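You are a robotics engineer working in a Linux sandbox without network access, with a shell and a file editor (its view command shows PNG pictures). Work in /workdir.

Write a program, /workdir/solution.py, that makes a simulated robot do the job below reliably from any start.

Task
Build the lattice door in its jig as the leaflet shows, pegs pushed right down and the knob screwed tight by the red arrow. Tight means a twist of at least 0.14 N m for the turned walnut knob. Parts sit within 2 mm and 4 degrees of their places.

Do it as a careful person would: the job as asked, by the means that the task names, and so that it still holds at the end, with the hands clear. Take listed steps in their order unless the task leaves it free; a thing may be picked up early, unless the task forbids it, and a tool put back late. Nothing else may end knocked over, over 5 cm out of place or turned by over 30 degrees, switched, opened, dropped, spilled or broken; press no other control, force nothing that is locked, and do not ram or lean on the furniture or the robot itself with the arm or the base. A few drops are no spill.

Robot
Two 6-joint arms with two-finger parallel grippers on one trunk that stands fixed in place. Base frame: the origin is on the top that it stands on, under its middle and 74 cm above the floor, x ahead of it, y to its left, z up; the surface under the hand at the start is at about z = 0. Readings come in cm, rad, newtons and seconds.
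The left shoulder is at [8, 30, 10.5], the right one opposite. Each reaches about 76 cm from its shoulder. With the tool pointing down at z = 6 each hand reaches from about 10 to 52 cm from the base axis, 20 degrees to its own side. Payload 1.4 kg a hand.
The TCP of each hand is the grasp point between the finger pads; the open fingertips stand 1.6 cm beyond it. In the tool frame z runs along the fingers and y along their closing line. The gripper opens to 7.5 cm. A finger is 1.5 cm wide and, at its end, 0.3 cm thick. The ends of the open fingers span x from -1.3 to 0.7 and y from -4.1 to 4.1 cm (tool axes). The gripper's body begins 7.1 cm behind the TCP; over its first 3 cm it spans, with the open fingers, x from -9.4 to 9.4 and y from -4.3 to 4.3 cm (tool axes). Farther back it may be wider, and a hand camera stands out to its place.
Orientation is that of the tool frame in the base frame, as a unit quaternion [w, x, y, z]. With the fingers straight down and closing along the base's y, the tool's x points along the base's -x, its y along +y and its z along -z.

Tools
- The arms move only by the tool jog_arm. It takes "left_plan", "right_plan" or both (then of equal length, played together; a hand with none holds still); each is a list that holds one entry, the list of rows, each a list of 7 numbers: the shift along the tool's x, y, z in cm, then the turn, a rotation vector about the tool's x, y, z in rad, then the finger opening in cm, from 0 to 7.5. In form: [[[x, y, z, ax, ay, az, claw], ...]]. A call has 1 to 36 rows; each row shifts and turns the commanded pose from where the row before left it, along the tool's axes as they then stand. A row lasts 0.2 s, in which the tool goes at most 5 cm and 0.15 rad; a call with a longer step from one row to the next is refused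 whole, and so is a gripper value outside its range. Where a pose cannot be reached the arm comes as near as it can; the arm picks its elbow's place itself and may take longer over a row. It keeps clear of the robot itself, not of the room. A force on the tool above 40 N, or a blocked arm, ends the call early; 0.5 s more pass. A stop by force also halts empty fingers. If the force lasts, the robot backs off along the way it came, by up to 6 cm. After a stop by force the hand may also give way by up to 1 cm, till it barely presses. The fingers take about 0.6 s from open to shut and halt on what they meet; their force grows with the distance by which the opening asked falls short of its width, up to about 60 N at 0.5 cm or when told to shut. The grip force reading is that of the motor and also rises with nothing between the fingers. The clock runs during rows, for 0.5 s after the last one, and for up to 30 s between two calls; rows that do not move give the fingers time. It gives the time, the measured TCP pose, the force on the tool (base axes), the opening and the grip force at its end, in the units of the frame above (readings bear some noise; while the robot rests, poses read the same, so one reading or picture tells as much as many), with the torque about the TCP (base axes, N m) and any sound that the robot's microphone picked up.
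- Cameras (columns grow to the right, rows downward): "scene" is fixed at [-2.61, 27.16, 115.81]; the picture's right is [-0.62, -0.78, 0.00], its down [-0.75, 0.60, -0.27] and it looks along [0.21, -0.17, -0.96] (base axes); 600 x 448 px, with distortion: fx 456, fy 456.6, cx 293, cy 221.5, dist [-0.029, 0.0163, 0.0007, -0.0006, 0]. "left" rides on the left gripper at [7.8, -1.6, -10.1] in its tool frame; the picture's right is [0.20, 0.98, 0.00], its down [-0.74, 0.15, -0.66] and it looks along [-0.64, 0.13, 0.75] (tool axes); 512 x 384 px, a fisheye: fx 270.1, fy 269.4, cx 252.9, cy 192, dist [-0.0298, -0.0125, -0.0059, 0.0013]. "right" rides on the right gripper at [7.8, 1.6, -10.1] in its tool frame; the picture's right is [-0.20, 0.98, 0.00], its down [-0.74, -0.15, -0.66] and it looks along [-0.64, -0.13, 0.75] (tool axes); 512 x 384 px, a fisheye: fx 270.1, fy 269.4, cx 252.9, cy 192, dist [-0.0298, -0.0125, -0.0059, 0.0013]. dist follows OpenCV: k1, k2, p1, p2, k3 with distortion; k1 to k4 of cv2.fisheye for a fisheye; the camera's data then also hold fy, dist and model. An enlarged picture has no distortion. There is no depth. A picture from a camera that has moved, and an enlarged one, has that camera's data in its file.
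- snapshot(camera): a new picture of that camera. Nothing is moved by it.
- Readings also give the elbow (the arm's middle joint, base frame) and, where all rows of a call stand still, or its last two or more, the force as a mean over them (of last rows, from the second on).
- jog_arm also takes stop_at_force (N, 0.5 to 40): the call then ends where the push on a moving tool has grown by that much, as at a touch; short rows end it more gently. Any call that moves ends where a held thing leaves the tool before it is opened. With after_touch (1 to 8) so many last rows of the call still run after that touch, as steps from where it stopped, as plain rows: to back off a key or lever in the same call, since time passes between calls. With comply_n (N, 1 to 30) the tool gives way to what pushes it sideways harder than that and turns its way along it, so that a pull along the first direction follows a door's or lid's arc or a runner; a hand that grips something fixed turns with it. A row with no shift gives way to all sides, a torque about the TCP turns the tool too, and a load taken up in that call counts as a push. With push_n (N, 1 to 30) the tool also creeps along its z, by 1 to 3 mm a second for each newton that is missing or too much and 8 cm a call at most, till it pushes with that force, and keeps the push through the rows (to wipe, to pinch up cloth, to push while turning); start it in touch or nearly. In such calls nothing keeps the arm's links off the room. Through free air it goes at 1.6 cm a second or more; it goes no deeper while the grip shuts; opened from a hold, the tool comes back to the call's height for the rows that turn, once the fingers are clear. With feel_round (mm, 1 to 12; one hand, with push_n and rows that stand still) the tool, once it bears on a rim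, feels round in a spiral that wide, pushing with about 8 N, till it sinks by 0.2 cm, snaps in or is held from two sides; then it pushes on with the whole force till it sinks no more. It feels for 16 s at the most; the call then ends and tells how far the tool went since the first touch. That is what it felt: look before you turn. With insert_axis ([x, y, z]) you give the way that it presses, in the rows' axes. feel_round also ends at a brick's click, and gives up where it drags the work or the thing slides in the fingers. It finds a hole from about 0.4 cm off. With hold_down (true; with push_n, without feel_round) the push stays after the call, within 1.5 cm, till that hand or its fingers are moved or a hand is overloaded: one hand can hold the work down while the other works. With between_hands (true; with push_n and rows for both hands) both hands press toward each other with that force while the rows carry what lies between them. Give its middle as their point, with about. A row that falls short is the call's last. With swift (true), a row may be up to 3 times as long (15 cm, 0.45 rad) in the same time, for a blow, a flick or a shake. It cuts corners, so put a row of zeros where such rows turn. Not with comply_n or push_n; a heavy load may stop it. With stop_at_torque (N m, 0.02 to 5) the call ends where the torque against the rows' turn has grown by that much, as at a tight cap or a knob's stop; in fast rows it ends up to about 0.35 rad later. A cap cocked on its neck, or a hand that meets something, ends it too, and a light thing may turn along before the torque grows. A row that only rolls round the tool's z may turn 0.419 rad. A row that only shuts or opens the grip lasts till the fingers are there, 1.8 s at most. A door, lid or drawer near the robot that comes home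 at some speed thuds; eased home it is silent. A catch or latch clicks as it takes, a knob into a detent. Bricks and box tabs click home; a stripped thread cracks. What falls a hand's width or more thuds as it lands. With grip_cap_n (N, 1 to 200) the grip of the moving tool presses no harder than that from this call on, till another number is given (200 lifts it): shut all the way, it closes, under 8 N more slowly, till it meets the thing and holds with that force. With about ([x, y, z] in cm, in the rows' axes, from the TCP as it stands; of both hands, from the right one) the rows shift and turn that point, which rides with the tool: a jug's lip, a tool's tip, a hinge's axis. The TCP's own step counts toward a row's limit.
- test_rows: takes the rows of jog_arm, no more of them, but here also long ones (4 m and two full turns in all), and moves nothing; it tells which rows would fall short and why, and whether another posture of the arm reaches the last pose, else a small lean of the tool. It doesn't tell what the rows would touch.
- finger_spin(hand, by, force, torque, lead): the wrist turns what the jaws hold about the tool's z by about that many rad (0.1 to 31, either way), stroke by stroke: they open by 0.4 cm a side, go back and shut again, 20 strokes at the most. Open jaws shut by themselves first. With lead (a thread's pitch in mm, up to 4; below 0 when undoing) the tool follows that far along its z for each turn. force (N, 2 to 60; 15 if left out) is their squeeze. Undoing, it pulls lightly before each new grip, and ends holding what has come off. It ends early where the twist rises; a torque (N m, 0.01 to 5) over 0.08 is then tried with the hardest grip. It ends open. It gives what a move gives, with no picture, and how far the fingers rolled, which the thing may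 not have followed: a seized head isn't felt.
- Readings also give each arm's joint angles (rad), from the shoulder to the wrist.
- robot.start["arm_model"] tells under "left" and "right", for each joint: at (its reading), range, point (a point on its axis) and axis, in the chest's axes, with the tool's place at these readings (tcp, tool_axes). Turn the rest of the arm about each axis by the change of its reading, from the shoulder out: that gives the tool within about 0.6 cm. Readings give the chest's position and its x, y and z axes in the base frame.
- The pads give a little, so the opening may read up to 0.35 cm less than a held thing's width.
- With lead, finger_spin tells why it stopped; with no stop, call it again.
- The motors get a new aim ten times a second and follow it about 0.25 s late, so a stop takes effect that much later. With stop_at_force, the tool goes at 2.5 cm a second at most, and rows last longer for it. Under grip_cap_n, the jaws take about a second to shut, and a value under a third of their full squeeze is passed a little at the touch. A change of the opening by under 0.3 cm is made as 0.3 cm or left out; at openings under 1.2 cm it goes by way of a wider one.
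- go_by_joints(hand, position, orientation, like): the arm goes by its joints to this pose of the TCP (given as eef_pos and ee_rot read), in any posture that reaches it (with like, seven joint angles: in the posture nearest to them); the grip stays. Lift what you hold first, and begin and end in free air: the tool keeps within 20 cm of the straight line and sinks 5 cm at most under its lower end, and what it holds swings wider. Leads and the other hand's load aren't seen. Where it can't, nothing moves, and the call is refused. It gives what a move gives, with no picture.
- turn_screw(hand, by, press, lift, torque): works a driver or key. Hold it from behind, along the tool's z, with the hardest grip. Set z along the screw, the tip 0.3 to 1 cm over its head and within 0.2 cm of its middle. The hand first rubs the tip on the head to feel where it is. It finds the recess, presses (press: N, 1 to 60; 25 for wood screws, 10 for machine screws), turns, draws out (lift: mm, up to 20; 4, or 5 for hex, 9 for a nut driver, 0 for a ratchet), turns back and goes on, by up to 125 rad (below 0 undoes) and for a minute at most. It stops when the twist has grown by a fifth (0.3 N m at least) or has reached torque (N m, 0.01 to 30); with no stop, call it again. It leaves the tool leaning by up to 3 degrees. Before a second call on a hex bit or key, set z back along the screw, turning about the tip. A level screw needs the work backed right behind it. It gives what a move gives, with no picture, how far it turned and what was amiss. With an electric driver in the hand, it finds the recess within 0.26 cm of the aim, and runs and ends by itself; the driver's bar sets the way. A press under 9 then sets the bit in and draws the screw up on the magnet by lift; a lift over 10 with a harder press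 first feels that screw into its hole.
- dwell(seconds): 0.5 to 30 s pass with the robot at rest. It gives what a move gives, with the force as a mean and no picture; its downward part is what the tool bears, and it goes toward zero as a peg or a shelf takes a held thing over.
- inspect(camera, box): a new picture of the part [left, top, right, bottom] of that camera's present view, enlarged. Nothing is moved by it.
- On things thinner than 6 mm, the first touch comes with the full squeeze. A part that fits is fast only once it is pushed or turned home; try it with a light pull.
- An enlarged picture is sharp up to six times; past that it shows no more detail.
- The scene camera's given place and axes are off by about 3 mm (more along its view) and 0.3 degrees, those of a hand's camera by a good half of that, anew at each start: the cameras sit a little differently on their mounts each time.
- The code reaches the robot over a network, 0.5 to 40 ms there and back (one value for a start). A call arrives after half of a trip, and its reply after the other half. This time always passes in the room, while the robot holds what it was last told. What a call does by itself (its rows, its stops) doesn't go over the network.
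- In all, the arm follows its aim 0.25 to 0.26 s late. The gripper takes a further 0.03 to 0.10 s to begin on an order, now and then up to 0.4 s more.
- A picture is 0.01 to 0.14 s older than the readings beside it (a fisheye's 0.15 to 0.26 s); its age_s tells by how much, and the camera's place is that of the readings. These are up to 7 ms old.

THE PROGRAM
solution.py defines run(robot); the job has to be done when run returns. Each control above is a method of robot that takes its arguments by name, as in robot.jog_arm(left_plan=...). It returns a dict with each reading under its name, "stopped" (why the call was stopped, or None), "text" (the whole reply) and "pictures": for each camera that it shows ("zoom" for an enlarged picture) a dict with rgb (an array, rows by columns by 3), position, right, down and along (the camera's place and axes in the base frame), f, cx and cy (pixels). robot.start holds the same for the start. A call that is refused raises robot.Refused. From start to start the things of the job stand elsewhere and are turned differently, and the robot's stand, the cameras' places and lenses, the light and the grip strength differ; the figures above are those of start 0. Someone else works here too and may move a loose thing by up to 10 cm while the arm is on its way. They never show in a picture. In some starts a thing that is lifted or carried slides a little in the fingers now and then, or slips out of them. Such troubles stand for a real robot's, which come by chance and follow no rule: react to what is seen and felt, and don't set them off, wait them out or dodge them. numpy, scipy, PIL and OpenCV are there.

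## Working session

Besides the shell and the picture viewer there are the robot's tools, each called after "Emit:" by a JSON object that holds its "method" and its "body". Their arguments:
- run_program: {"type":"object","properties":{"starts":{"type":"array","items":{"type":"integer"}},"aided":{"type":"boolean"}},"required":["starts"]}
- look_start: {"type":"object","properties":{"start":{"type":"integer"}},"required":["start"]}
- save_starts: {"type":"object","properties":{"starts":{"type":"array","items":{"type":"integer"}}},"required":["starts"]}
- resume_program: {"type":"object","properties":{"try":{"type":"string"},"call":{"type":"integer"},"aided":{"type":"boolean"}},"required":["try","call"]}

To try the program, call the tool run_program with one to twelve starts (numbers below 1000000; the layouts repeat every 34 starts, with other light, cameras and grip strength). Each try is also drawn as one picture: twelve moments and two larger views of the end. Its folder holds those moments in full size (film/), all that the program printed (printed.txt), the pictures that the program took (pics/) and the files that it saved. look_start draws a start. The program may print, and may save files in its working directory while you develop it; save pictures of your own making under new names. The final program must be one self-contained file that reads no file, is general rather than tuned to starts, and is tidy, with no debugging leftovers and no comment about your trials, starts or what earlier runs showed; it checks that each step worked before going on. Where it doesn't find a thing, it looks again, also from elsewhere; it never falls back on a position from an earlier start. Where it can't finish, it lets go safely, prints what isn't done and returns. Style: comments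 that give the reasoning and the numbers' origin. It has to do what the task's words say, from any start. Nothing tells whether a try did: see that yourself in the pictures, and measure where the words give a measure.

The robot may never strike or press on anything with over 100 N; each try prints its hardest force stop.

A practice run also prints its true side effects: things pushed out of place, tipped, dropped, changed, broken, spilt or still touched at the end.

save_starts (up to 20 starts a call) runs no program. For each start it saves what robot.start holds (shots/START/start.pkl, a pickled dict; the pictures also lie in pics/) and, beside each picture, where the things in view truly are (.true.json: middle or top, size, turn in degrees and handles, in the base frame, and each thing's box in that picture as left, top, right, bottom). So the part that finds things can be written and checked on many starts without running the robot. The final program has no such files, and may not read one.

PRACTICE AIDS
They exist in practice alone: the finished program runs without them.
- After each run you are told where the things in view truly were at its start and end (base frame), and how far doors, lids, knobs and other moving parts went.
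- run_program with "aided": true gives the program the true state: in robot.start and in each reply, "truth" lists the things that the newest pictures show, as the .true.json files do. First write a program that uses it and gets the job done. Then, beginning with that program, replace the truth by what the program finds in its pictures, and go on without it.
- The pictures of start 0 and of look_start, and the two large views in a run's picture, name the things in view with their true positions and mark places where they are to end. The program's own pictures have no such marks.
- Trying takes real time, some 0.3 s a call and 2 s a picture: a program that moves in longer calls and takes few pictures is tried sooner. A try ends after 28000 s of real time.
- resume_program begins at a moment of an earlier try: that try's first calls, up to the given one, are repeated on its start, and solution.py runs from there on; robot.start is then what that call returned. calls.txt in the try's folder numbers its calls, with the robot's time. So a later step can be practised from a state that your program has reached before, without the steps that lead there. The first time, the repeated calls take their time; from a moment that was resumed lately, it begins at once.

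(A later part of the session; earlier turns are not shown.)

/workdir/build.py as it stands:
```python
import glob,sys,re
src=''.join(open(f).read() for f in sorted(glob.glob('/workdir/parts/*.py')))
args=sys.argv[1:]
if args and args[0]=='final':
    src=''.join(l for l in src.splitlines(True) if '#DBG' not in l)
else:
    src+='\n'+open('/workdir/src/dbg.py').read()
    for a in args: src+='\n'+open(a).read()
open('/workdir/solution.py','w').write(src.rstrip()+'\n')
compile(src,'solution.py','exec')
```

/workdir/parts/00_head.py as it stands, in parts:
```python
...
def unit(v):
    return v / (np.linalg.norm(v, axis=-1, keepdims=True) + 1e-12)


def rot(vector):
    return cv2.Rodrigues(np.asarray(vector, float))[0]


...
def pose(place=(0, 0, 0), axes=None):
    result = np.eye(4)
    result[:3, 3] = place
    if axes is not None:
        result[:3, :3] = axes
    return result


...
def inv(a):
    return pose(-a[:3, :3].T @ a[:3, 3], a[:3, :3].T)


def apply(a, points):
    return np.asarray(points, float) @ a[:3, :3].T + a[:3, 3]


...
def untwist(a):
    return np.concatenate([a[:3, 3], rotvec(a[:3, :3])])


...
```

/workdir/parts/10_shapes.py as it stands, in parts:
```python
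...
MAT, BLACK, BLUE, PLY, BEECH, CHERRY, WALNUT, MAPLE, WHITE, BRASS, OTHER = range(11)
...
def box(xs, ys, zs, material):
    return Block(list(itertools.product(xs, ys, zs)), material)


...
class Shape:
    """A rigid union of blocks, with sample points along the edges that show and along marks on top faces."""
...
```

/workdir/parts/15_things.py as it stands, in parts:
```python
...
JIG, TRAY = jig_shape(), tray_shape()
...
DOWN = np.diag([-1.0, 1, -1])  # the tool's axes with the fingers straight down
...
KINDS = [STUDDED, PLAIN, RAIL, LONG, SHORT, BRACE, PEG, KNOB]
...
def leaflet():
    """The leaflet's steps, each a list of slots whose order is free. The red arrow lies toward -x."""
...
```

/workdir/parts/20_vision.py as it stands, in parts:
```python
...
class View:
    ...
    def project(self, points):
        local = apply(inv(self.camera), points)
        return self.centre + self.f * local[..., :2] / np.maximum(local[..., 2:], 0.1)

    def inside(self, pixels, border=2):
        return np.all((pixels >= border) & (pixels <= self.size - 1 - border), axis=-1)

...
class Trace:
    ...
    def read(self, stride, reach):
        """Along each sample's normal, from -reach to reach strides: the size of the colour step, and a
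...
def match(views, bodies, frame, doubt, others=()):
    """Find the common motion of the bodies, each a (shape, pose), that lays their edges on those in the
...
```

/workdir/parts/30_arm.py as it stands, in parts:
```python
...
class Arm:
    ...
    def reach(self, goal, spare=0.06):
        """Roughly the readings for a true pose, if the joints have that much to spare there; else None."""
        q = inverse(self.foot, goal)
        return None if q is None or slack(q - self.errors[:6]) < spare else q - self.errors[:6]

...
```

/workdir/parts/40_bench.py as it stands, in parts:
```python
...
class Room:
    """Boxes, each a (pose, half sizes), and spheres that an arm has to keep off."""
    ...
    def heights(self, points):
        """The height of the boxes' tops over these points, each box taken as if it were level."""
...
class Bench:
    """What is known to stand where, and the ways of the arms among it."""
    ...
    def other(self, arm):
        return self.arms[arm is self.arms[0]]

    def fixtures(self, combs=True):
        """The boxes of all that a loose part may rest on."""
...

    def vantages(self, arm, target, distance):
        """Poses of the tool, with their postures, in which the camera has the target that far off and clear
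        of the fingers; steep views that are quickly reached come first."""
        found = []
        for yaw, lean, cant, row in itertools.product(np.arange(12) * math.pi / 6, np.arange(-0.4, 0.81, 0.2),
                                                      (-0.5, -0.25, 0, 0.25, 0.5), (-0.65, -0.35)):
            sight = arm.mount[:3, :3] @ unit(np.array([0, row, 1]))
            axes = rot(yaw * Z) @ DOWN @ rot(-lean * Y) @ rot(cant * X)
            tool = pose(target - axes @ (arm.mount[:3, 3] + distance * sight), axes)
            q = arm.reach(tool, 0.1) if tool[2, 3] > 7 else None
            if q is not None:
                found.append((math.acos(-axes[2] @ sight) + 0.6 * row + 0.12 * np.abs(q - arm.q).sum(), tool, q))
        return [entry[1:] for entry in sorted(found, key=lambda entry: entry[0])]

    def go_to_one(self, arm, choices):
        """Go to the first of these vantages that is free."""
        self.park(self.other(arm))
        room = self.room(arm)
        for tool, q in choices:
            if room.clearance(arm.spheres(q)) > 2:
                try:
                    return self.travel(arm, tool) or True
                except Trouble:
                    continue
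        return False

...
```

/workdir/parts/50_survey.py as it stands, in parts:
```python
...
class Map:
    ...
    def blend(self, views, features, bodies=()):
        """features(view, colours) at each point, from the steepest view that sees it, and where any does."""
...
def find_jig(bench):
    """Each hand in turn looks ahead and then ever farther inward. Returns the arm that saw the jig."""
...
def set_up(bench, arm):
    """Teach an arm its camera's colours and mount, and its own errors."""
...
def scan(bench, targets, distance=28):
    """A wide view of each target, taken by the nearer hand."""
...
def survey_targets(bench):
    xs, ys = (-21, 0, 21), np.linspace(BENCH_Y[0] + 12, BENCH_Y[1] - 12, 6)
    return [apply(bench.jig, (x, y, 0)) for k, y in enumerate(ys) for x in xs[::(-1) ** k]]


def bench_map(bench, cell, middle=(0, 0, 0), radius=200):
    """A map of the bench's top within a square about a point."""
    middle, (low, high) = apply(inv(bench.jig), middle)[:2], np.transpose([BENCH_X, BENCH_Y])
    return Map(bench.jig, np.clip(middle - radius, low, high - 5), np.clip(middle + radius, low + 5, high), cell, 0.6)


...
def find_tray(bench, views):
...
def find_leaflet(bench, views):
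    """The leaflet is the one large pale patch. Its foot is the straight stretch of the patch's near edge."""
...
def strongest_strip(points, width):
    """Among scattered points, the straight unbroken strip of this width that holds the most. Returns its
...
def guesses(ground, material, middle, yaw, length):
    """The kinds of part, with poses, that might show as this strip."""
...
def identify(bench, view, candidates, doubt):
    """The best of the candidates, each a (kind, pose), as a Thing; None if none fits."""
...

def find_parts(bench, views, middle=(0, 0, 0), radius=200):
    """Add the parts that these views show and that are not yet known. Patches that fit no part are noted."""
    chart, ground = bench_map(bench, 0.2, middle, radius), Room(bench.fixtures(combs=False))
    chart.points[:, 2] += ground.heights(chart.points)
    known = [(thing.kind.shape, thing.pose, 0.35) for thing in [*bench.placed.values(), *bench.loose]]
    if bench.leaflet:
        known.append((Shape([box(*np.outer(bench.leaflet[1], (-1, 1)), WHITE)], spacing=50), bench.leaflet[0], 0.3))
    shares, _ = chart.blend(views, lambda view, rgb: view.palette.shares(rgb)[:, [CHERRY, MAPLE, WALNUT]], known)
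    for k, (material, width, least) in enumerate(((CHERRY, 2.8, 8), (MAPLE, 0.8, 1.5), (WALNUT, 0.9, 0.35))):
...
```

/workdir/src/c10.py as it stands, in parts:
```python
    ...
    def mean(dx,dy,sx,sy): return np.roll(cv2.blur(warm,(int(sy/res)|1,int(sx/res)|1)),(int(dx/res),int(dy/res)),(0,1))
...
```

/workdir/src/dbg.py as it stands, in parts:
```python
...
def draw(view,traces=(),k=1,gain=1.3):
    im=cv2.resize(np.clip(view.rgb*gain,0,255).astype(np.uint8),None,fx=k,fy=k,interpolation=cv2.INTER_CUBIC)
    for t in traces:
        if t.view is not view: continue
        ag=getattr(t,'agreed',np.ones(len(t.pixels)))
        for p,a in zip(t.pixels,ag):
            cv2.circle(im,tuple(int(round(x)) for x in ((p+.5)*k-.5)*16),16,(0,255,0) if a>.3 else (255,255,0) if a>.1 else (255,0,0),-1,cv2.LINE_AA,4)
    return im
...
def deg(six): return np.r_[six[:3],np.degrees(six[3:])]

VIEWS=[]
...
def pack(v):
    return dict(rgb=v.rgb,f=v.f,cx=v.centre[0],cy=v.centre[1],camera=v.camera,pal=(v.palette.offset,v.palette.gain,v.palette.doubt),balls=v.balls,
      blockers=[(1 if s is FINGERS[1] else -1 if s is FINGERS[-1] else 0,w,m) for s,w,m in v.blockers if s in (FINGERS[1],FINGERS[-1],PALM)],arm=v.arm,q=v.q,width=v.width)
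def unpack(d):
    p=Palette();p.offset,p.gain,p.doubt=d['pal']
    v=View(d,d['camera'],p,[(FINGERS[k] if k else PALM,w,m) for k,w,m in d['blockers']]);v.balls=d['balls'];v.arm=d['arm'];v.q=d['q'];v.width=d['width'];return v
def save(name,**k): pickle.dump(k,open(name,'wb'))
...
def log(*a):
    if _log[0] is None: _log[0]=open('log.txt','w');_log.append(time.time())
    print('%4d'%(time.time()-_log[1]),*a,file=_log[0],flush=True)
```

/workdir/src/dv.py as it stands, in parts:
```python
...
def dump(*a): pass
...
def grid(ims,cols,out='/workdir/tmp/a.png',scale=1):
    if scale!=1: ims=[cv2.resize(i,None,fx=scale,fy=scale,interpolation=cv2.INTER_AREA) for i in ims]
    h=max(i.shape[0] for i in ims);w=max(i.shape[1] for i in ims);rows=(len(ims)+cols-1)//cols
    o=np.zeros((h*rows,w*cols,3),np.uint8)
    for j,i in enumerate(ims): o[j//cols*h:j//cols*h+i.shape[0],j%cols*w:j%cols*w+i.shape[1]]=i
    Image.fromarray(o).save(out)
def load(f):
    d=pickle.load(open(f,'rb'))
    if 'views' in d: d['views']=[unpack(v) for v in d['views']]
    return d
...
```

```bash
cd /workdir && python3 src/t4.py runs/011_start0/scan.pkl runs/012_start{9,22,29}/scan.pkl
```

```text
runs/011_start0/scan.pkl 0.7 12.1 tray True leaf True hints 2 [0, 2, 2, 3, 2, 4, 3, 1]
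   rai+z(28,52,0.8) pla+z(30,37,0.7) rai+z(28,64,0.9) pla+z(37,43,0.7) sho+z(13,-26,0.7) lon-z(32,-6,1.5) lon+z(35,-15,1.6) sho-z(32,-8,1.2) lon+z(50,3,0.6) bra-z(19,-34,0.6) kno+z(24,-26,2.0) peg+z(25,-38,1.3) peg+z(26,-22,2.3) peg+z(40,-21,2.2) bra-z(44,-34,0.5) bra-y(45,-17,-0.4) bra-z(58,-18,0.4)
runs/012_start9/scan.pkl 0.7 12.2 tray True leaf True hints 3 [1, 1, 2, 2, 3, 5, 3, 1]
   stu+z(20,0,0.9) pla+z(36,32,0.7) rai+z(34,10,0.6) rai+z(38,22,0.6) lon+z(22,-33,0.6) lon-z(32,-40,1.5) sho+z(32,-49,1.5) sho+z(32,-46,1.5) sho+z(56,-46,0.6) bra-z(13,-40,0.6) bra-z(15,-47,0.6) bra+z(24,-67,0.6) bra-z(27,-2,0.6) kno+z(24,-72,1.5) peg-x(33,-64,0.6) peg+z(33,-68,1.4) peg+z(34,-72,1.4) bra-z(55,-65,0.7)
runs/012_start22/scan.pkl 0.7 12.5 tray True leaf True hints 1 [1, 1, 2, 3, 2, 4, 3, 1]
   rai+z(17,68,1.0) pla+z(22,49,0.8) stu+z(30,43,0.8) rai+z(44,60,0.7) lon+z(32,-0,1.5) sho+z(32,-3,1.5) lon-y(41,5,0.1) lon-z(50,-16,0.6) sho+z(60,-20,0.2) kno+z(8,-18,1.2) bra+z(13,-0,0.6) peg-x(19,-19,0.5) bra+z(27,-29,0.5) bra-z(38,-31,0.6) peg-x(40,-19,1.9) peg+z(42,-26,1.4) bra+z(56,-5,0.5)
runs/012_start29/scan.pkl 0.8 11.2 tray True leaf True hints 1 [1, 1, 2, 2, 3, 4, 2, 1]
   stu+z(28,36,0.9) rai+z(27,65,1.2) pla+z(29,43,0.6) rai+z(29,49,0.9) lon+z(4,-10,0.6) lon+z(27,-6,1.4) sho+z(27,-9,1.4) sho+z(41,-37,0.4) sho+z(54,-19,0.5) bra-z(21,1,0.5) kno+z(22,-37,1.1) bra+z(26,-17,1.4) peg+z(28,-31,1.4) bra-y(39,-16,0.7) bra-z(41,-5,0.6) peg+z(45,-27,1.4)
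```

View /workdir/tmp/b.png

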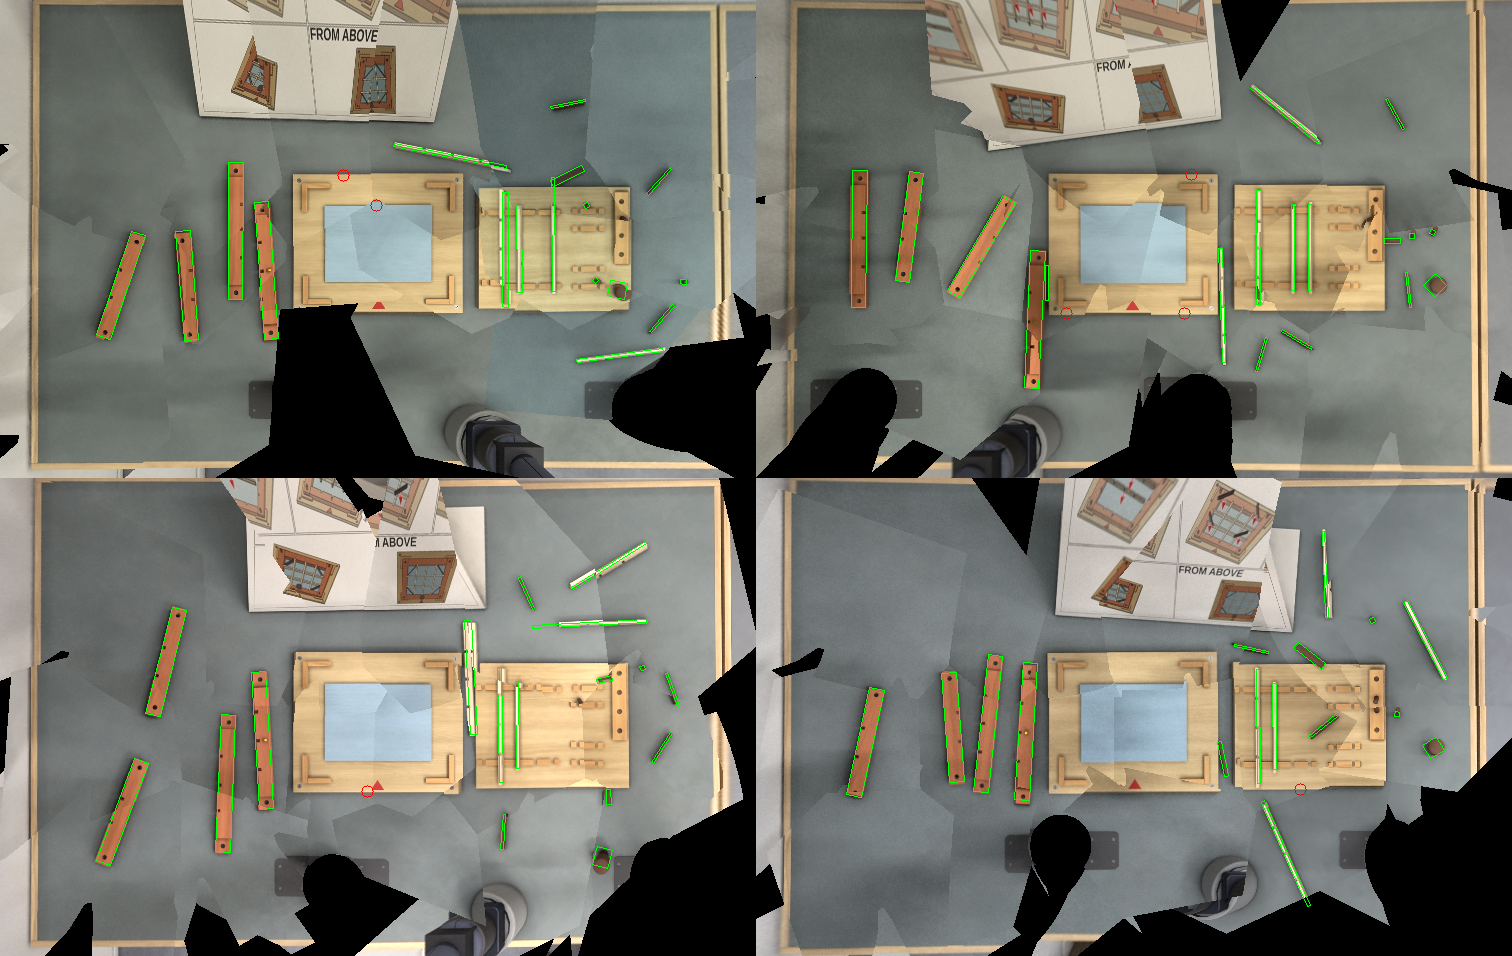

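```bash
cd /workdir && python3 - <<'E'
p='/workdir/parts/40_bench.py';s=open(p).read()
a=s.index('    def vantages(self');b=s.index('    def go_to_one')
s=s[:a]+'''    def vantages(self, arm, points, distance):
        """Poses of the tool, with their postures, in which the camera has some points about that far off.
        Steep views that have all the points clear of the fingers and are quickly reached come first."""
        found, points = [], np.reshape(points, (-1, 3))
        for yaw, lean, cant, row in itertools.product(np.arange(12) * math.pi / 6, np.arange(-0.4, 0.81, 0.2),
                                                      (-0.5, -0.25, 0, 0.25, 0.5), (-0.65, -0.35)):
            sight = arm.mount[:3, :3] @ unit(np.array([0, row, 1]))
            axes = rot(yaw * Z) @ DOWN @ rot(-lean * Y) @ rot(cant * X)
            tool = pose(points.mean(axis=0) - axes @ (arm.mount[:3, 3] + distance * sight), axes)
            q = arm.reach(tool, 0.1) if tool[2, 3] > 7 else None
            if q is not None:
                local = apply(inv(tool @ arm.mount), points)
                beyond = np.maximum(np.abs(local[:, :2] / local[:, 2:] - (0, -0.8)) - (0.85, 0.6), 0).max()
                cost = math.acos(-axes[2] @ sight) + 0.6 * row + 0.12 * np.abs(q - arm.q).sum() + 3 * beyond
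                found.append((cost, tool, q))
        return [entry[1:] for entry in sorted(found, key=lambda entry: entry[0])]

'''+s[b:]
open(p,'w').write(s)
p='/workdir/parts/50_survey.py';s=open(p).read()
a=s.index('def find_parts(')
s=s[:a]+'''Strip = collections.namedtuple("Strip", "material middle yaw length")


def axis_points(strip, beyond=0.0):
    return strip.middle + np.outer(np.linspace(-1, 1, 9) * (strip.length / 2 + beyond), rot(strip.yaw * Z)[:, 0])


def find_strips(bench, views, middle=(0, 0, 0), radius=200):
    """Strips of the parts' colours that these views show, apart from the parts that are known."""
    chart = bench_map(bench, 0.2 if radius > 8 else 0.1, middle, radius)
    chart.points[:, 2] += Room(bench.fixtures(combs=False)).heights(chart.points)
    known = [(thing.kind.shape, thing.pose, 0.35) for thing in [*bench.placed.values(), *bench.loose]]
    if bench.leaflet:
        known.append((Shape([box(*np.outer(bench.leaflet[1], (-1, 1)), WHITE)], spacing=50), bench.leaflet[0], 0.3))
    shares, _ = chart.blend(views, lambda view, rgb: view.palette.shares(rgb)[:, [CHERRY, MAPLE, WALNUT]], known)
    cherry, maple, walnut = (cv2.blur(shares[..., k], (3, 3)) for k in range(3))
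    # Walnut that stands on wood shines as red as cherry, but cherry parts are all broad.
    broad = cv2.morphologyEx((cherry > 0.5).astype(np.uint8), cv2.MORPH_OPEN, np.ones((int(1.2 / chart.cell),) * 2))
    slim = (cherry + walnut > 0.5) & (cv2.dilate(broad, np.ones((int(1.8 / chart.cell),) * 2)) == 0)
    for material, mask, width, least in ((CHERRY, broad > 0, 2.8, 8), (MAPLE, maple > 0.5, 0.8, 1.5), (WALNUT, slim, 0.9, 0.35)):
        count, labels = cv2.connectedComponents(cv2.dilate(mask.astype(np.uint8), np.ones((5, 5))))
        for label in range(1, count):
            points = chart.points[(mask & (labels == label)).ravel()]
            while len(points):
                *strip, inside = strongest_strip(points, width)
                if inside.sum() * chart.cell ** 2 < least:
                    break
                yield Strip(material, *strip)
                local = (points - strip[0]) @ rot(strip[1] * Z)
                points = points[(np.abs(local[:, 0]) > strip[2] / 2 + 0.6) | (np.abs(local[:, 1]) > width / 2 + 0.6)]


def covers(thing, point):
    return np.all(np.abs(apply(inv(thing.pose), point)) < thing.kind.half + 0.7)


def examine(bench, seed):
    """Take a close look at a strip, and add the part that it is."""
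    arm = min(bench.arms, key=lambda a: np.linalg.norm(a.foot - seed.middle))
    ends = axis_points(seed, 2.5)
    if not any(bench.go_to_one(arm, bench.vantages(arm, ends, distance + 0.3 * seed.length)) for distance in (17, 23, 30)):
        return
    view = bench.view(arm, np.vstack([ends + 2.5 * way for way in (X, Y, -X, -Y, Z)]))
    ground = Room(bench.fixtures(combs=False))
    for strip in find_strips(bench, [view], seed.middle, seed.length / 2 + 5):
        near = cdist(axis_points(strip), axis_points(seed)).min() < 2 and strip.material == seed.material
        if near and not any(covers(thing, strip.middle) for thing in bench.loose):
            log(strip.material, strip.middle, "%.0f deg, %.1f long" % (math.degrees(strip.yaw), strip.length))  #DBG
            thing = identify(bench, view, guesses(ground, *strip),
                             [0.5, 0.35, 0.15, 0.12, 0.02 + 0.1 / strip.length, 0.02 + 0.2 / strip.length])
            if thing is not None and all(np.linalg.norm(thing.place - other.place) > 0.7 for other in bench.loose):
                bench.loose.append(thing)


def examine_all(bench, seeds):
    """Examine the seeds hand by hand, the nearest one next, but for those that a found part explains."""
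    seeds, last = list(seeds), bench.arms[0].tool[:3, 3]
    while seeds:
        seed = seeds.pop(int(np.argmin([np.linalg.norm(s.middle - last) + 100 * (s.middle[1] > 0) for s in seeds])))
        if not any(thing.kind.material == seed.material and covers(thing, seed.middle) for thing in bench.loose):
            examine(bench, seed)
            last = seed.middle


'''
open(p,'w').write(s)
E
cat > src/e5.py <<'E'
def face(t):
    up=t.pose[2,:3];k=np.abs(up).argmax();return ('+' if up[k]>0 else '-')+'xyz'[k]
def run(robot):
    bench=Bench(robot)
    first=find_jig(bench)
    for arm in (first,bench.other(first)): set_up(bench,arm)
    views=scan(bench,survey_targets(bench))
    find_tray(bench,views);find_leaflet(bench,views)
    seeds=list(find_strips(bench,views));log(len(seeds),'seeds')
    examine_all(bench,seeds)
    log([sum(t.kind is k for t in bench.loose) for k in KINDS],' '.join('%s%s(%.0f,%.0f,%.1f)'%(t.kind.name[:3],face(t),*t.place) for t in bench.loose))
    groups=[]
    for t in bench.loose:
        arm=min(bench.arms,key=lambda a:np.linalg.norm(a.foot-t.place));been=[]
        spots=[t.place] if t.kind.half[0]<4 else [apply(t.pose,(x*(t.kind.half[0]-3),0,0)) for x in(-1,0,1)]
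        for p in spots:
            for k in range(2 if len(spots)==1 else 1):
                ch=[c for d in (17,19,21) for c in bench.vantages(arm,p,d)]
                want=unit(rot(np.random.uniform(0,6.3)*Z)@[.8,0,1])
                ch.sort(key=lambda c:-unit((c[0]@arm.mount)[:3,3]-p)@want)
                if not bench.go_to_one(arm,ch): continue
                r=2.2 if t.kind.round else 3.8
                v=bench.view(arm,p+r*np.vstack([np.eye(3),-np.eye(3)]));been.append(v.number)
        groups.append((KINDS.index(t.kind),t.pose,been))
    save('scan.pkl',views=[pack(v) for v in VIEWS],scan=[v.number for v in views],jig=bench.jig,tray=bench.tray,groups=groups,truth=robot.start.get('truth'))
    print('ok')
E
python3 build.py src/e5.py
```

```text
(no output)
```

Emit:
{"method": "run_program", "body": {"starts": [3,8], "aided": true}}

```text
start 3: the program ran to its end; ended at 359 s after 183 calls; force stops 0; side effects: none; picture: runs/013_start3/film.png
truly, at the start (base frame, cm): studded cherry stile middle [32.0, 32.6, 1.2], turned 173.0 degrees; cherry door rail middle [20.0, 40.0, 0.8], turned -9.0 degrees; plain cherry stile middle [22.5, 58.7, 0.8], turned 15.0 degrees; cherry door rail middle [26.0, 47.8, 0.8], turned 13.0 degrees; long lattice bar middle [19.0, -4.2, 0.6], turned 2.0 degrees; long lattice bar middle [33.5, -10.5, 1.5], turned 0.0 degrees; short lattice bar middle [46.5, -35.5, 0.3], turned -85.0 degrees; short lattice bar middle [33.5, -16.5, 1.5], turned 0.0 degrees; short lattice bar middle [60.1, -15.3, 0.6], turned -5.0 degrees; pointed walnut brace middle [56.5, -21.7, 0.6], turned 54.0 degrees; walnut peg middle [29.2, -30.5, 1.3], turned 86.0 degrees; pointed walnut brace middle [12.6, -16.6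, 0.6], turned -39.0 degrees; walnut peg middle [33.6, -29.3, 2.3], turned 105.0 degrees; pointed walnut brace middle [11.9, 9.7, 0.6], turned 20.0 degrees; walnut peg middle [39.1, -31.5, 2.3], turned -90.0 degrees; pointed walnut brace middle [33.1, -8.0, 1.5], turned -167.0 degrees
truly, at the end (base frame, cm): studded cherry stile middle [32.0, 32.6, 1.2], turned 173.0 degrees; cherry door rail middle [20.0, 40.0, 0.8], turned -9.0 degrees; plain cherry stile middle [22.5, 58.7, 0.8], turned 15.0 degrees; cherry door rail middle [26.0, 47.8, 0.8], turned 13.0 degrees; long lattice bar middle [19.0, -4.2, 0.6], turned 2.0 degrees; long lattice bar middle [33.5, -10.5, 1.5], turned 0.0 degrees; short lattice bar middle [46.5, -35.5, 0.3], turned -85.0 degrees; short lattice bar middle [33.5, -16.5, 1.5], turned 0.0 degrees; short lattice bar middle [60.1, -15.3, 0.6], turned -5.0 degrees; pointed walnut brace middle [56.5, -21.7, 0.6], turned 54.0 degrees; walnut peg middle [29.2, -30.5, 1.3], turned 86.0 degrees; pointed walnut brace middle [12.6, -16.6, 0.6], turned -39.0 degrees; walnut peg middle [33.6, -29.3, 2.3], turned 105.0 degrees; walnut peg middle [39.1, -31.5, 2.3], turned -90.0 degrees; pointed walnut brace middle [33.1, -8.0, 1.5], turned -167.0 degrees; walnut peg middle [35.2, -40.1, 1.4], turned 60.0 degrees
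ok

start 8: the program ran to its end; ended at 341 s after 184 calls; force stops 0; side effects: none; picture: runs/013_start8/film.png
truly, at the start (base frame, cm): studded cherry stile middle [24.4, 31.6, 1.2], turned 4.0 degrees; cherry door rail middle [26.9, 43.9, 0.8], turned -175.0 degrees; plain cherry stile middle [35.7, 38.1, 0.8], turned 1.0 degrees; cherry door rail middle [28.6, 59.6, 0.8], turned 180.0 degrees; long lattice bar middle [26.6, -3.5, 0.6], turned 1.0 degrees; long lattice bar middle [33.5, -10.5, 1.5], turned 0.0 degrees; short lattice bar middle [33.5, -13.5, 1.5], turned 0.0 degrees; short lattice bar middle [29.2, -21.7, 1.5], turned 180.0 degrees; short lattice bar middle [33.5, -19.5, 1.5], turned 0.0 degrees; pointed walnut brace middle [53.8, -28.0, 0.6], turned 40.0 degrees; walnut peg middle [27.0, -34.4, 0.4], turned -174.0 degrees; pointed walnut brace middle [37.8, -37.4, 0.2], turned 3.0 degrees; walnut peg middle [35.8, -31.5, 2.3], turned -90.0 degrees; pointed walnut brace middle [16.2, -10.8, 0.6], turned 165.0 degrees; walnut peg middle [38.8, -34.4, 0.4], turned 172.0 degrees; pointed walnut brace middle [56.3, -7.0, 0.6], turned -145.0 degrees
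truly, at the end (base frame, cm): studded cherry stile middle [24.4, 31.6, 1.2], turned 4.0 degrees; cherry door rail middle [26.9, 43.9, 0.8], turned -175.0 degrees; plain cherry stile middle [35.7, 38.1, 0.8], turned 1.0 degrees; cherry door rail middle [28.6, 59.6, 0.8], turned 180.0 degrees; long lattice bar middle [26.6, -3.5, 0.6], turned 1.0 degrees; long lattice bar middle [33.5, -10.5, 1.5], turned 0.0 degrees; short lattice bar middle [33.5, -13.5, 1.5], turned 0.0 degrees; short lattice bar middle [29.2, -21.7, 1.5], turned 180.0 degrees; short lattice bar middle [33.5, -19.5, 1.5], turned 0.0 degrees; pointed walnut brace middle [53.8, -28.0, 0.6], turned 40.0 degrees; walnut peg middle [27.0, -34.4, 0.4], turned -174.0 degrees; pointed walnut brace middle [37.8, -37.4, 0.2], turned 3.0 degrees; walnut peg middle [35.8, -31.5, 2.3], turned -90.0 degrees; pointed walnut brace middle [16.2, -10.8, 0.6], turned 165.0 degrees; walnut peg middle [38.8, -34.4, 0.4], turned 172.0 degrees; pointed walnut brace middle [56.3, -7.0, 0.6], turned -145.0 degrees
ok
```

```bash
cd /workdir; tail -n 52 runs/013_start3/log.txt; tail -n 1 runs/013_start8/log.txt
```

```text
   6 cal left 0.55 361 [-0.379 -0.765 -0.164 -0.997 -0.81  -0.069]
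   7 cal left 0.66 359 [-0.403  0.071 -0.112 -0.569  0.16  -0.104]
   9 cal left 0.53 560 [ 0.206  0.095 -0.005  0.338 -0.289  0.203]
  11 cal left 0.50 589 [-0.106  0.367 -0.042 -0.232 -0.625  0.054]
  13 cal left 0.52 608 [ 0.224  0.007  0.038 -0.505  0.146  0.138]
  15 spot 0.66 0.69 [33.85  13.349  0.24   1.121 -1.275  0.533]
  16 right mount 0.27 [-0.096 -0.01   0.001  0.011  0.227 -0.104]
  19 cal right 0.68 470 [ 0.236 -0.391  0.311 -0.741 -0.556  0.09 ]
  21 cal right 0.47 505 [-0.193  0.04   0.362  0.022 -0.354 -0.182]
  22 cal right 0.44 570 [ 0.176 -0.169  0.131 -0.061 -0.02  -0.499]
  24 cal right 0.56 355 [-0.097  0.004 -0.063  0.186 -0.244 -0.264]
  25 cal right 0.49 428 [-0.019  0.019  0.087  0.107 -0.07  -0.126]
  50 tray [0.68, 0.47] [ -0.74  -31.647   0.345  -0.453   0.176   0.491]
  51 leaflet [22.2  1.4  0. ] 21.79622675088236
  52 20 seeds
  55 6 [ 25.582 -30.829   1.5  ] 177 deg, 2.9 long
  56   id [('brace', -1, 0.09), ('brace', -1, 0.07), ('brace', -1, 0.05), ('brace', -1, 0.06)] 18
  57 6 [ 29.907 -29.802   1.5  ] 150 deg, 1.0 long
  58   id [('peg', -1, 0.13), ('peg', -1, 0.12), ('peg', -1, 0.15), ('peg', -1, 0.1)] 16
  59 6 [ 35.447 -32.341   2.7  ] 165 deg, 1.1 long
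  59   id [('peg', -1, 0.08), ('peg', -1, 0.15), ('peg', -1, 0.09), ('peg', -1, 0.09)] 17
  61 7 [ 42.487 -36.8     0.6  ] 93 deg, 15.5 long
  61   id [('short b', 698, 0.81), ('long ba', 619, 0.61), ('short b', 616, 0.74), ('long ba', 589, 0.61)] 16
  62 6 [ 31.175 -40.843   0.6  ] 171 deg, 1.3 long
  63   id [('peg', 99, 0.48), ('peg', -1, 0.12), ('peg', -1, 0.12), ('peg', -1, 0.18)] 16
  65 7 [ 30.971 -16.795   1.5  ] 177 deg, 15.8 long
  65   id [('short b', 477, 0.78), ('long ba', 366, 0.58), ('long ba', 361, 0.54), ('short b', 314, 0.75)] 16
  67 7 [ 30.791 -10.632   1.5  ] 177 deg, 21.6 long
  67   id [('long ba', 387, 0.77), ('long ba', 329, 0.8), ('long ba', -1, 0.07), ('long ba', -1, 0.23)] 4
  68 6 [31.021 -8.149  1.5  ] 10 deg, 6.4 long
  68   id [('brace', 263, 0.72), ('brace', 168, 0.85), ('brace', 73, 0.31), ('brace', 72, 0.3)] 4
  69 7 [17.029 -3.515  0.6  ] 0 deg, 21.4 long
  69   id [('long ba', 748, 0.82), ('long ba', 701, 0.82), ('long ba', 403, 0.54), ('long ba', 388, 0.55)] 4
  70 6 [  9.951 -15.741   0.6  ] 138 deg, 6.1 long
  70   id [('brace', 318, 0.6), ('brace', 206, 0.68), ('brace', 76, 0.32), ('brace', -1, 0.18)] 4
  72 6 [ 1.587 -9.545  0.6  ] 108 deg, 3.4 long
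  72   id [('knob', 207, 0.33), ('brace', -1, 0.01), ('brace', -1, 0.03), ('brace', -1, 0.02)] 18
  74 6 [ 53.372 -23.396   0.6  ] 51 deg, 5.9 long
  74   id [('brace', 245, 0.71), ('brace', 224, 0.73), ('brace', 67, 0.3), ('brace', 66, 0.3)] 4
  76 7 [ 57.267 -17.086   0.6  ] 172 deg, 15.6 long
  76   id [('short b', 646, 0.86), ('short b', 615, 0.78), ('long ba', 605, 0.68), ('long ba', 588, 0.65)] 16
  78 6 [10.355 10.394  0.6  ] 16 deg, 6.1 long
  78   id [('brace', 231, 0.79), ('brace', 228, 0.69), ('brace', 81, 0.26), ('brace', 61, 0.3)] 4
  80 5 [31.545 32.676  0.6  ] 170 deg, 24.8 long
  81   id [('studded', 775, 0.83), ('plain s', 770, 0.86), ('studded', 709, 0.77), ('plain s', 702, 0.79)] 16
  82 5 [19.696 40.884  0.6  ] 168 deg, 20.7 long
  85   id [('rail', 672, 0.85), ('rail', 629, 0.79), ('studded', 529, 0.73), ('plain s', 529, 0.73)] 56
  86 5 [26.178 48.067  0.6  ] 9 deg, 20.7 long
  89   id [('rail', 820, 0.88), ('rail', 713, 0.79), ('studded', 634, 0.79), ('plain s', 634, 0.79)] 56
  90 5 [23.187 59.706  0.6  ] 12 deg, 25.3 long
  91   id [('plain s', 999, 0.74), ('studded', 988, 0.69), ('plain s', 908, 0.66), ('studded', 900, 0.62)] 16
  91 [1, 1, 2, 2, 3, 4, 1, 1] sho+y(43,-37,-0.1) peg+z(31,-41,1.4) sho+z(31,-17,1.3) lon+z(31,-11,1.5) bra-z(31,-8,1.6) lon+z(17,-4,0.7) bra-z(10,-16,0.8) kno+z(2,-10,1.4) bra-z(53,-23,0.3) sho+z(57,-17,0.0) bra+z(10,10,0.7) stu+z(32,33,0.6) rai+z(20,41,0.8) rai+z(26,48,0.8) pla+z(23,60,1.0)
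  91 [1, 1, 2, 2, 3, 4, 2, 0] peg-x(29,-34,0.5) bra+y(40,-37,-0.2) peg-x(41,-34,0.4) sho+z(35,-19,1.2) sho-z(31,-21,1.2) sho+z(35,-13,1.2) lon+z(35,-10,1.2) lon+z(28,-3,0.5) bra-z(17,-11,0.6) bra+z(57,-5,-0.1) bra-z(56,-27,0.2) stu+z(24,32,0.7) rai+z(26,45,0.8) pla+z(35,39,0.7) rai+z(26,60,0.9)
```

```bash
cd /workdir && cat > src/t5.py <<'E'
exec(open('/workdir/src/dv.py').read())
d=load('runs/013_start3/scan.pkl');V=d['views'];n=max(d['scan'])+1
col=np.array([(60,70,70),(0,0,0),(80,140,255),(170,150,60),(255,170,60),(255,0,0),(200,0,255),(0,255,0),(255,255,255),(255,255,0),(0,120,120)])
ims=[]
for v in V[n:n+4]:
    ims+=[draw(v),np.clip(v.palette.shares(v.rgb)@col,0,255).astype(np.uint8)]
grid(ims,4,scale=.75)
print(deg(untwist(d['tray'])))
E
python3 src/t5.py
```

```text
[ 30.573 -19.811   0.      0.      0.     -2.496]
```

View /workdir/tmp/a.png

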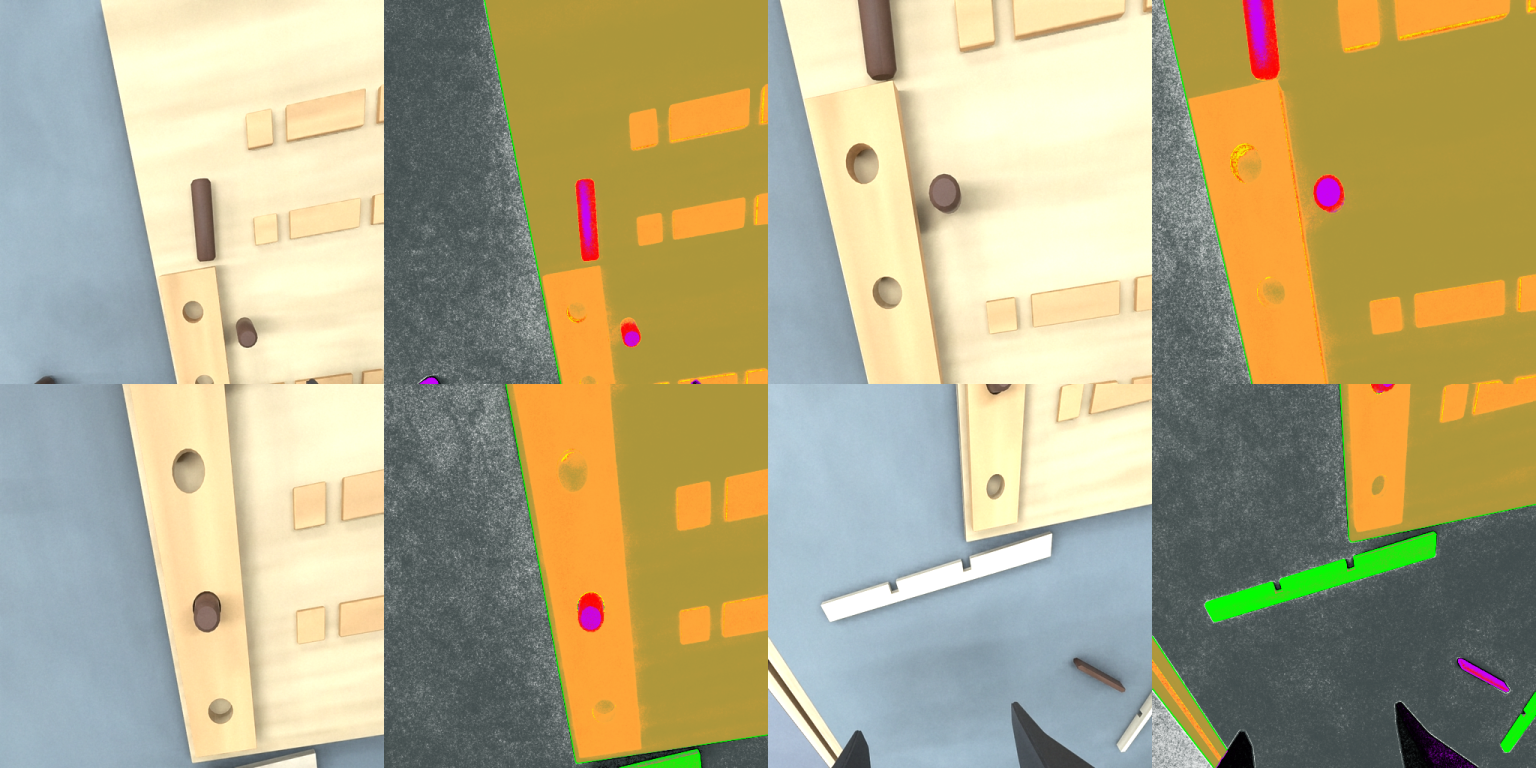

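```bash
cd /workdir && cat > src/t6.py <<'E'
exec(open('/workdir/src/dv.py').read())
G={k:[] for k in range(8)};ims={k:[] for k in range(8)}
for f in glob.glob('runs/013_*/scan.pkl'):
    d=load(f);V=d['views'];oth=[(JIG,d['jig'],-.05),(TRAY,d['tray'],-.05)]
    for k,T,ids in d['groups']:
        K=KINDS[k]
        for i in ids:
            v=V[i];T2=T.copy();T2[2,3]=np.clip(T2[2,3],.2,9)
            ft=match([v],[(K.shape,T2)],T2,[.4,.4,.4,.06,.02,.02] if not K.round else [.4]*3+[.02]*3,oth)
            G[k].append((v,ft.motion@T2,ft.score,oth));ims[k].append(draw(v,ft.traces,gain=1.2))
pickle.dump({k:[(pack(v),T,s,[(o[1]) for o in oth]) for v,T,s,oth in g] for k,g in G.items()},open('tmp/G.pkl','wb'))
for k in G: print(KINDS[k].name,np.round([g[2] for g in G[k]],2))
grid(ims[5][:8]+ims[6][:2]+ims[7][:2],4,scale=.75)
grid(ims[0][:3]+ims[2][:3]+ims[3][:3]+ims[4][:3],4,'tmp/b.png',scale=.75)
E
python3 src/t6.py
```

```text
studded stile [0.72 0.49 0.64 0.69 0.46 0.61]
plain stile [0.66 0.9  0.66 0.67 0.59 0.58]
rail [0.75 0.78 0.77 0.68 0.78 0.84 0.68 0.81 0.63 0.65 0.57 0.65]
long bar [0.65 0.3  0.66 0.77 0.78 0.27 0.8  0.3  0.45 0.63 0.76 0.67]
short bar [0.69 0.65 0.77 0.81 0.86 0.38 0.8  0.94 0.76 0.42 0.42 0.53 0.44 0.76 0.33 0.4  0.41 0.41]
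brace [0.25 0.26 0.6  0.53 0.47 0.5  0.73 0.57 0.59 0.49 0.67 0.56 0.69 0.68 0.56 0.61]
peg [0.51 0.56 0.41 0.5  0.49 0.48]
knob [0.2  0.18]
```

View /workdir/tmp/a.png

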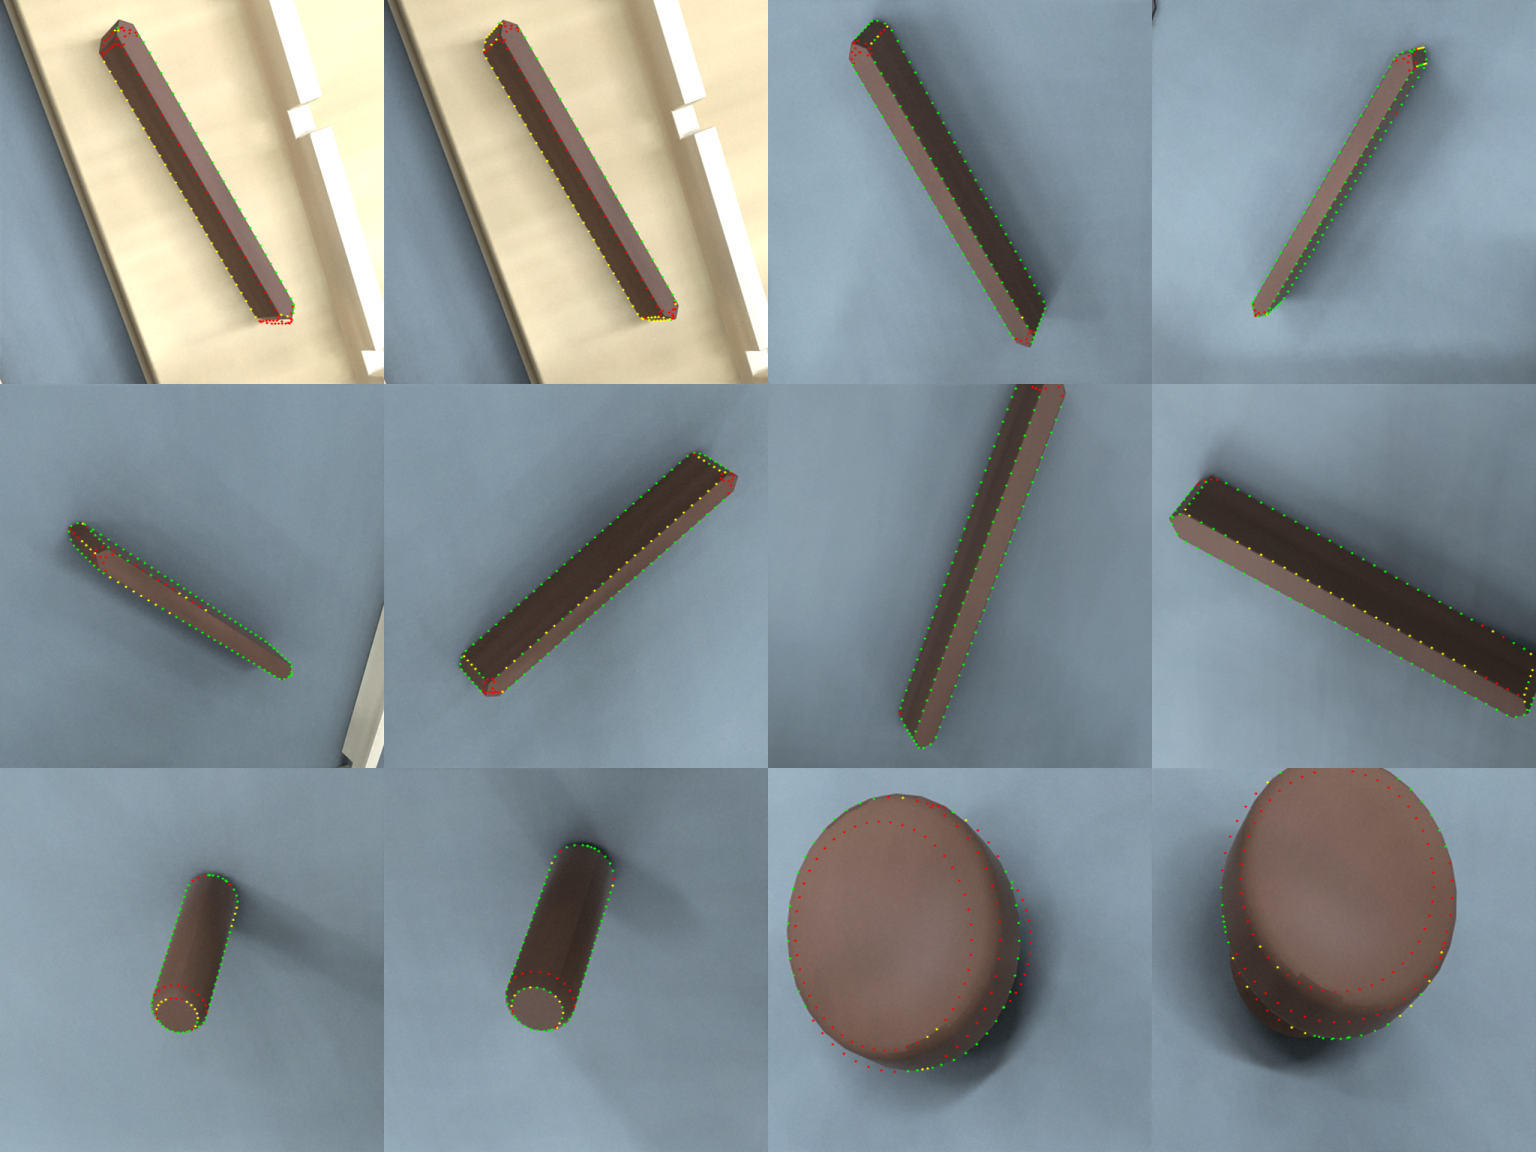

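View /workdir/tmp/b.png

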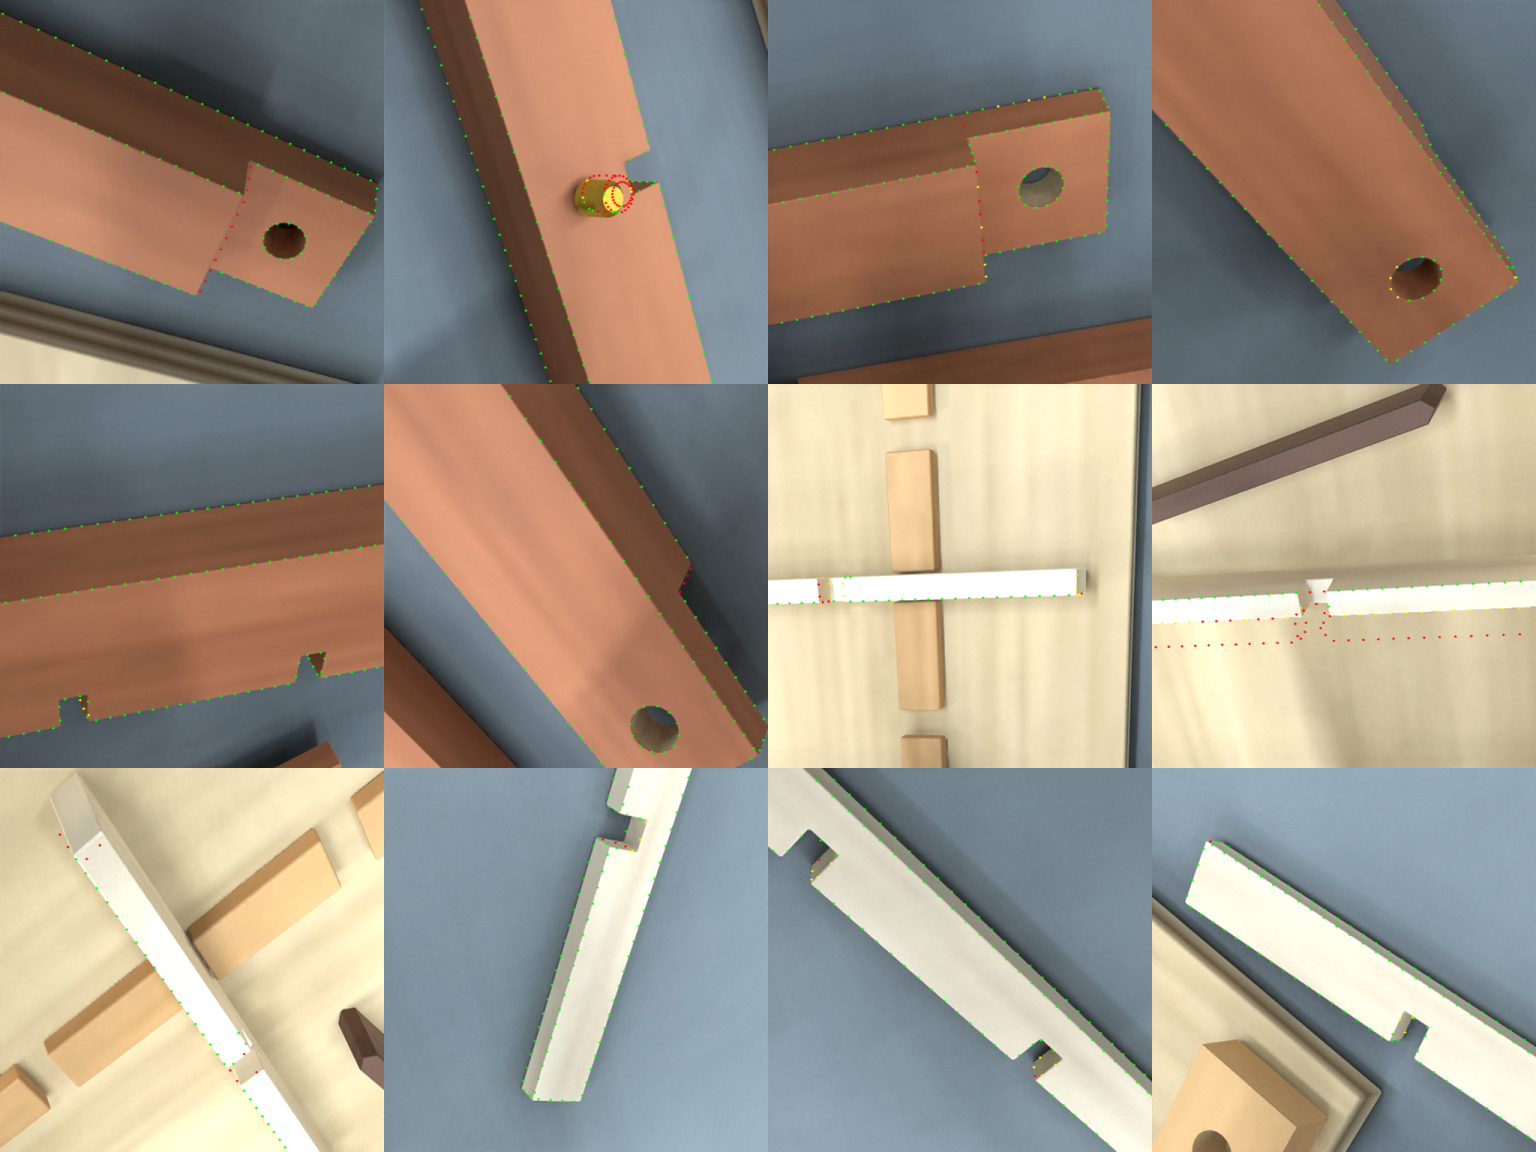

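```bash
cd /workdir && cat > src/t7.py <<'E'
exec(open('/workdir/src/dv.py').read())
G=pickle.load(open('tmp/G.pkl','rb'))
def crop(k,i,p,r=1.0,g=1.5):
    v,T,s,o=G[k][i];v=unpack(v);P=apply(T,p);c=v.project(P);R=r*v.f/np.linalg.norm(P-v.camera[:3,3])*1.2
    M=np.array([[190/R,0,190-c[0]*190/R],[0,190/R,190-c[1]*190/R]])
    return cv2.warpAffine(np.clip(255*(v.rgb/255.*g)**.8,0,255).astype(np.uint8),M,(380,380),flags=cv2.INTER_CUBIC)
ims=[crop(5,i,(e*2.9,0,0),g=1.8) for i,e in ((5,1),(5,-1),(7,1),(7,-1))]
for i in range(8,16):
    v,T,s,o=G[5][i]
    if abs(T[2,2])<.5: ims+=[crop(5,i,(e*2.9,0,0),g=1.8) for e in(1,-1)]
ims=ims[:8]+[crop(4,0,(-7.5,0,0),g=1),crop(4,0,(-2.5,0,0),g=1),crop(4,2,(7.5,0,0),g=1),crop(3,2,(10,0,0),g=1)]
grid(ims,4)
E
python3 src/t7.py
```

```text
(no output)
```

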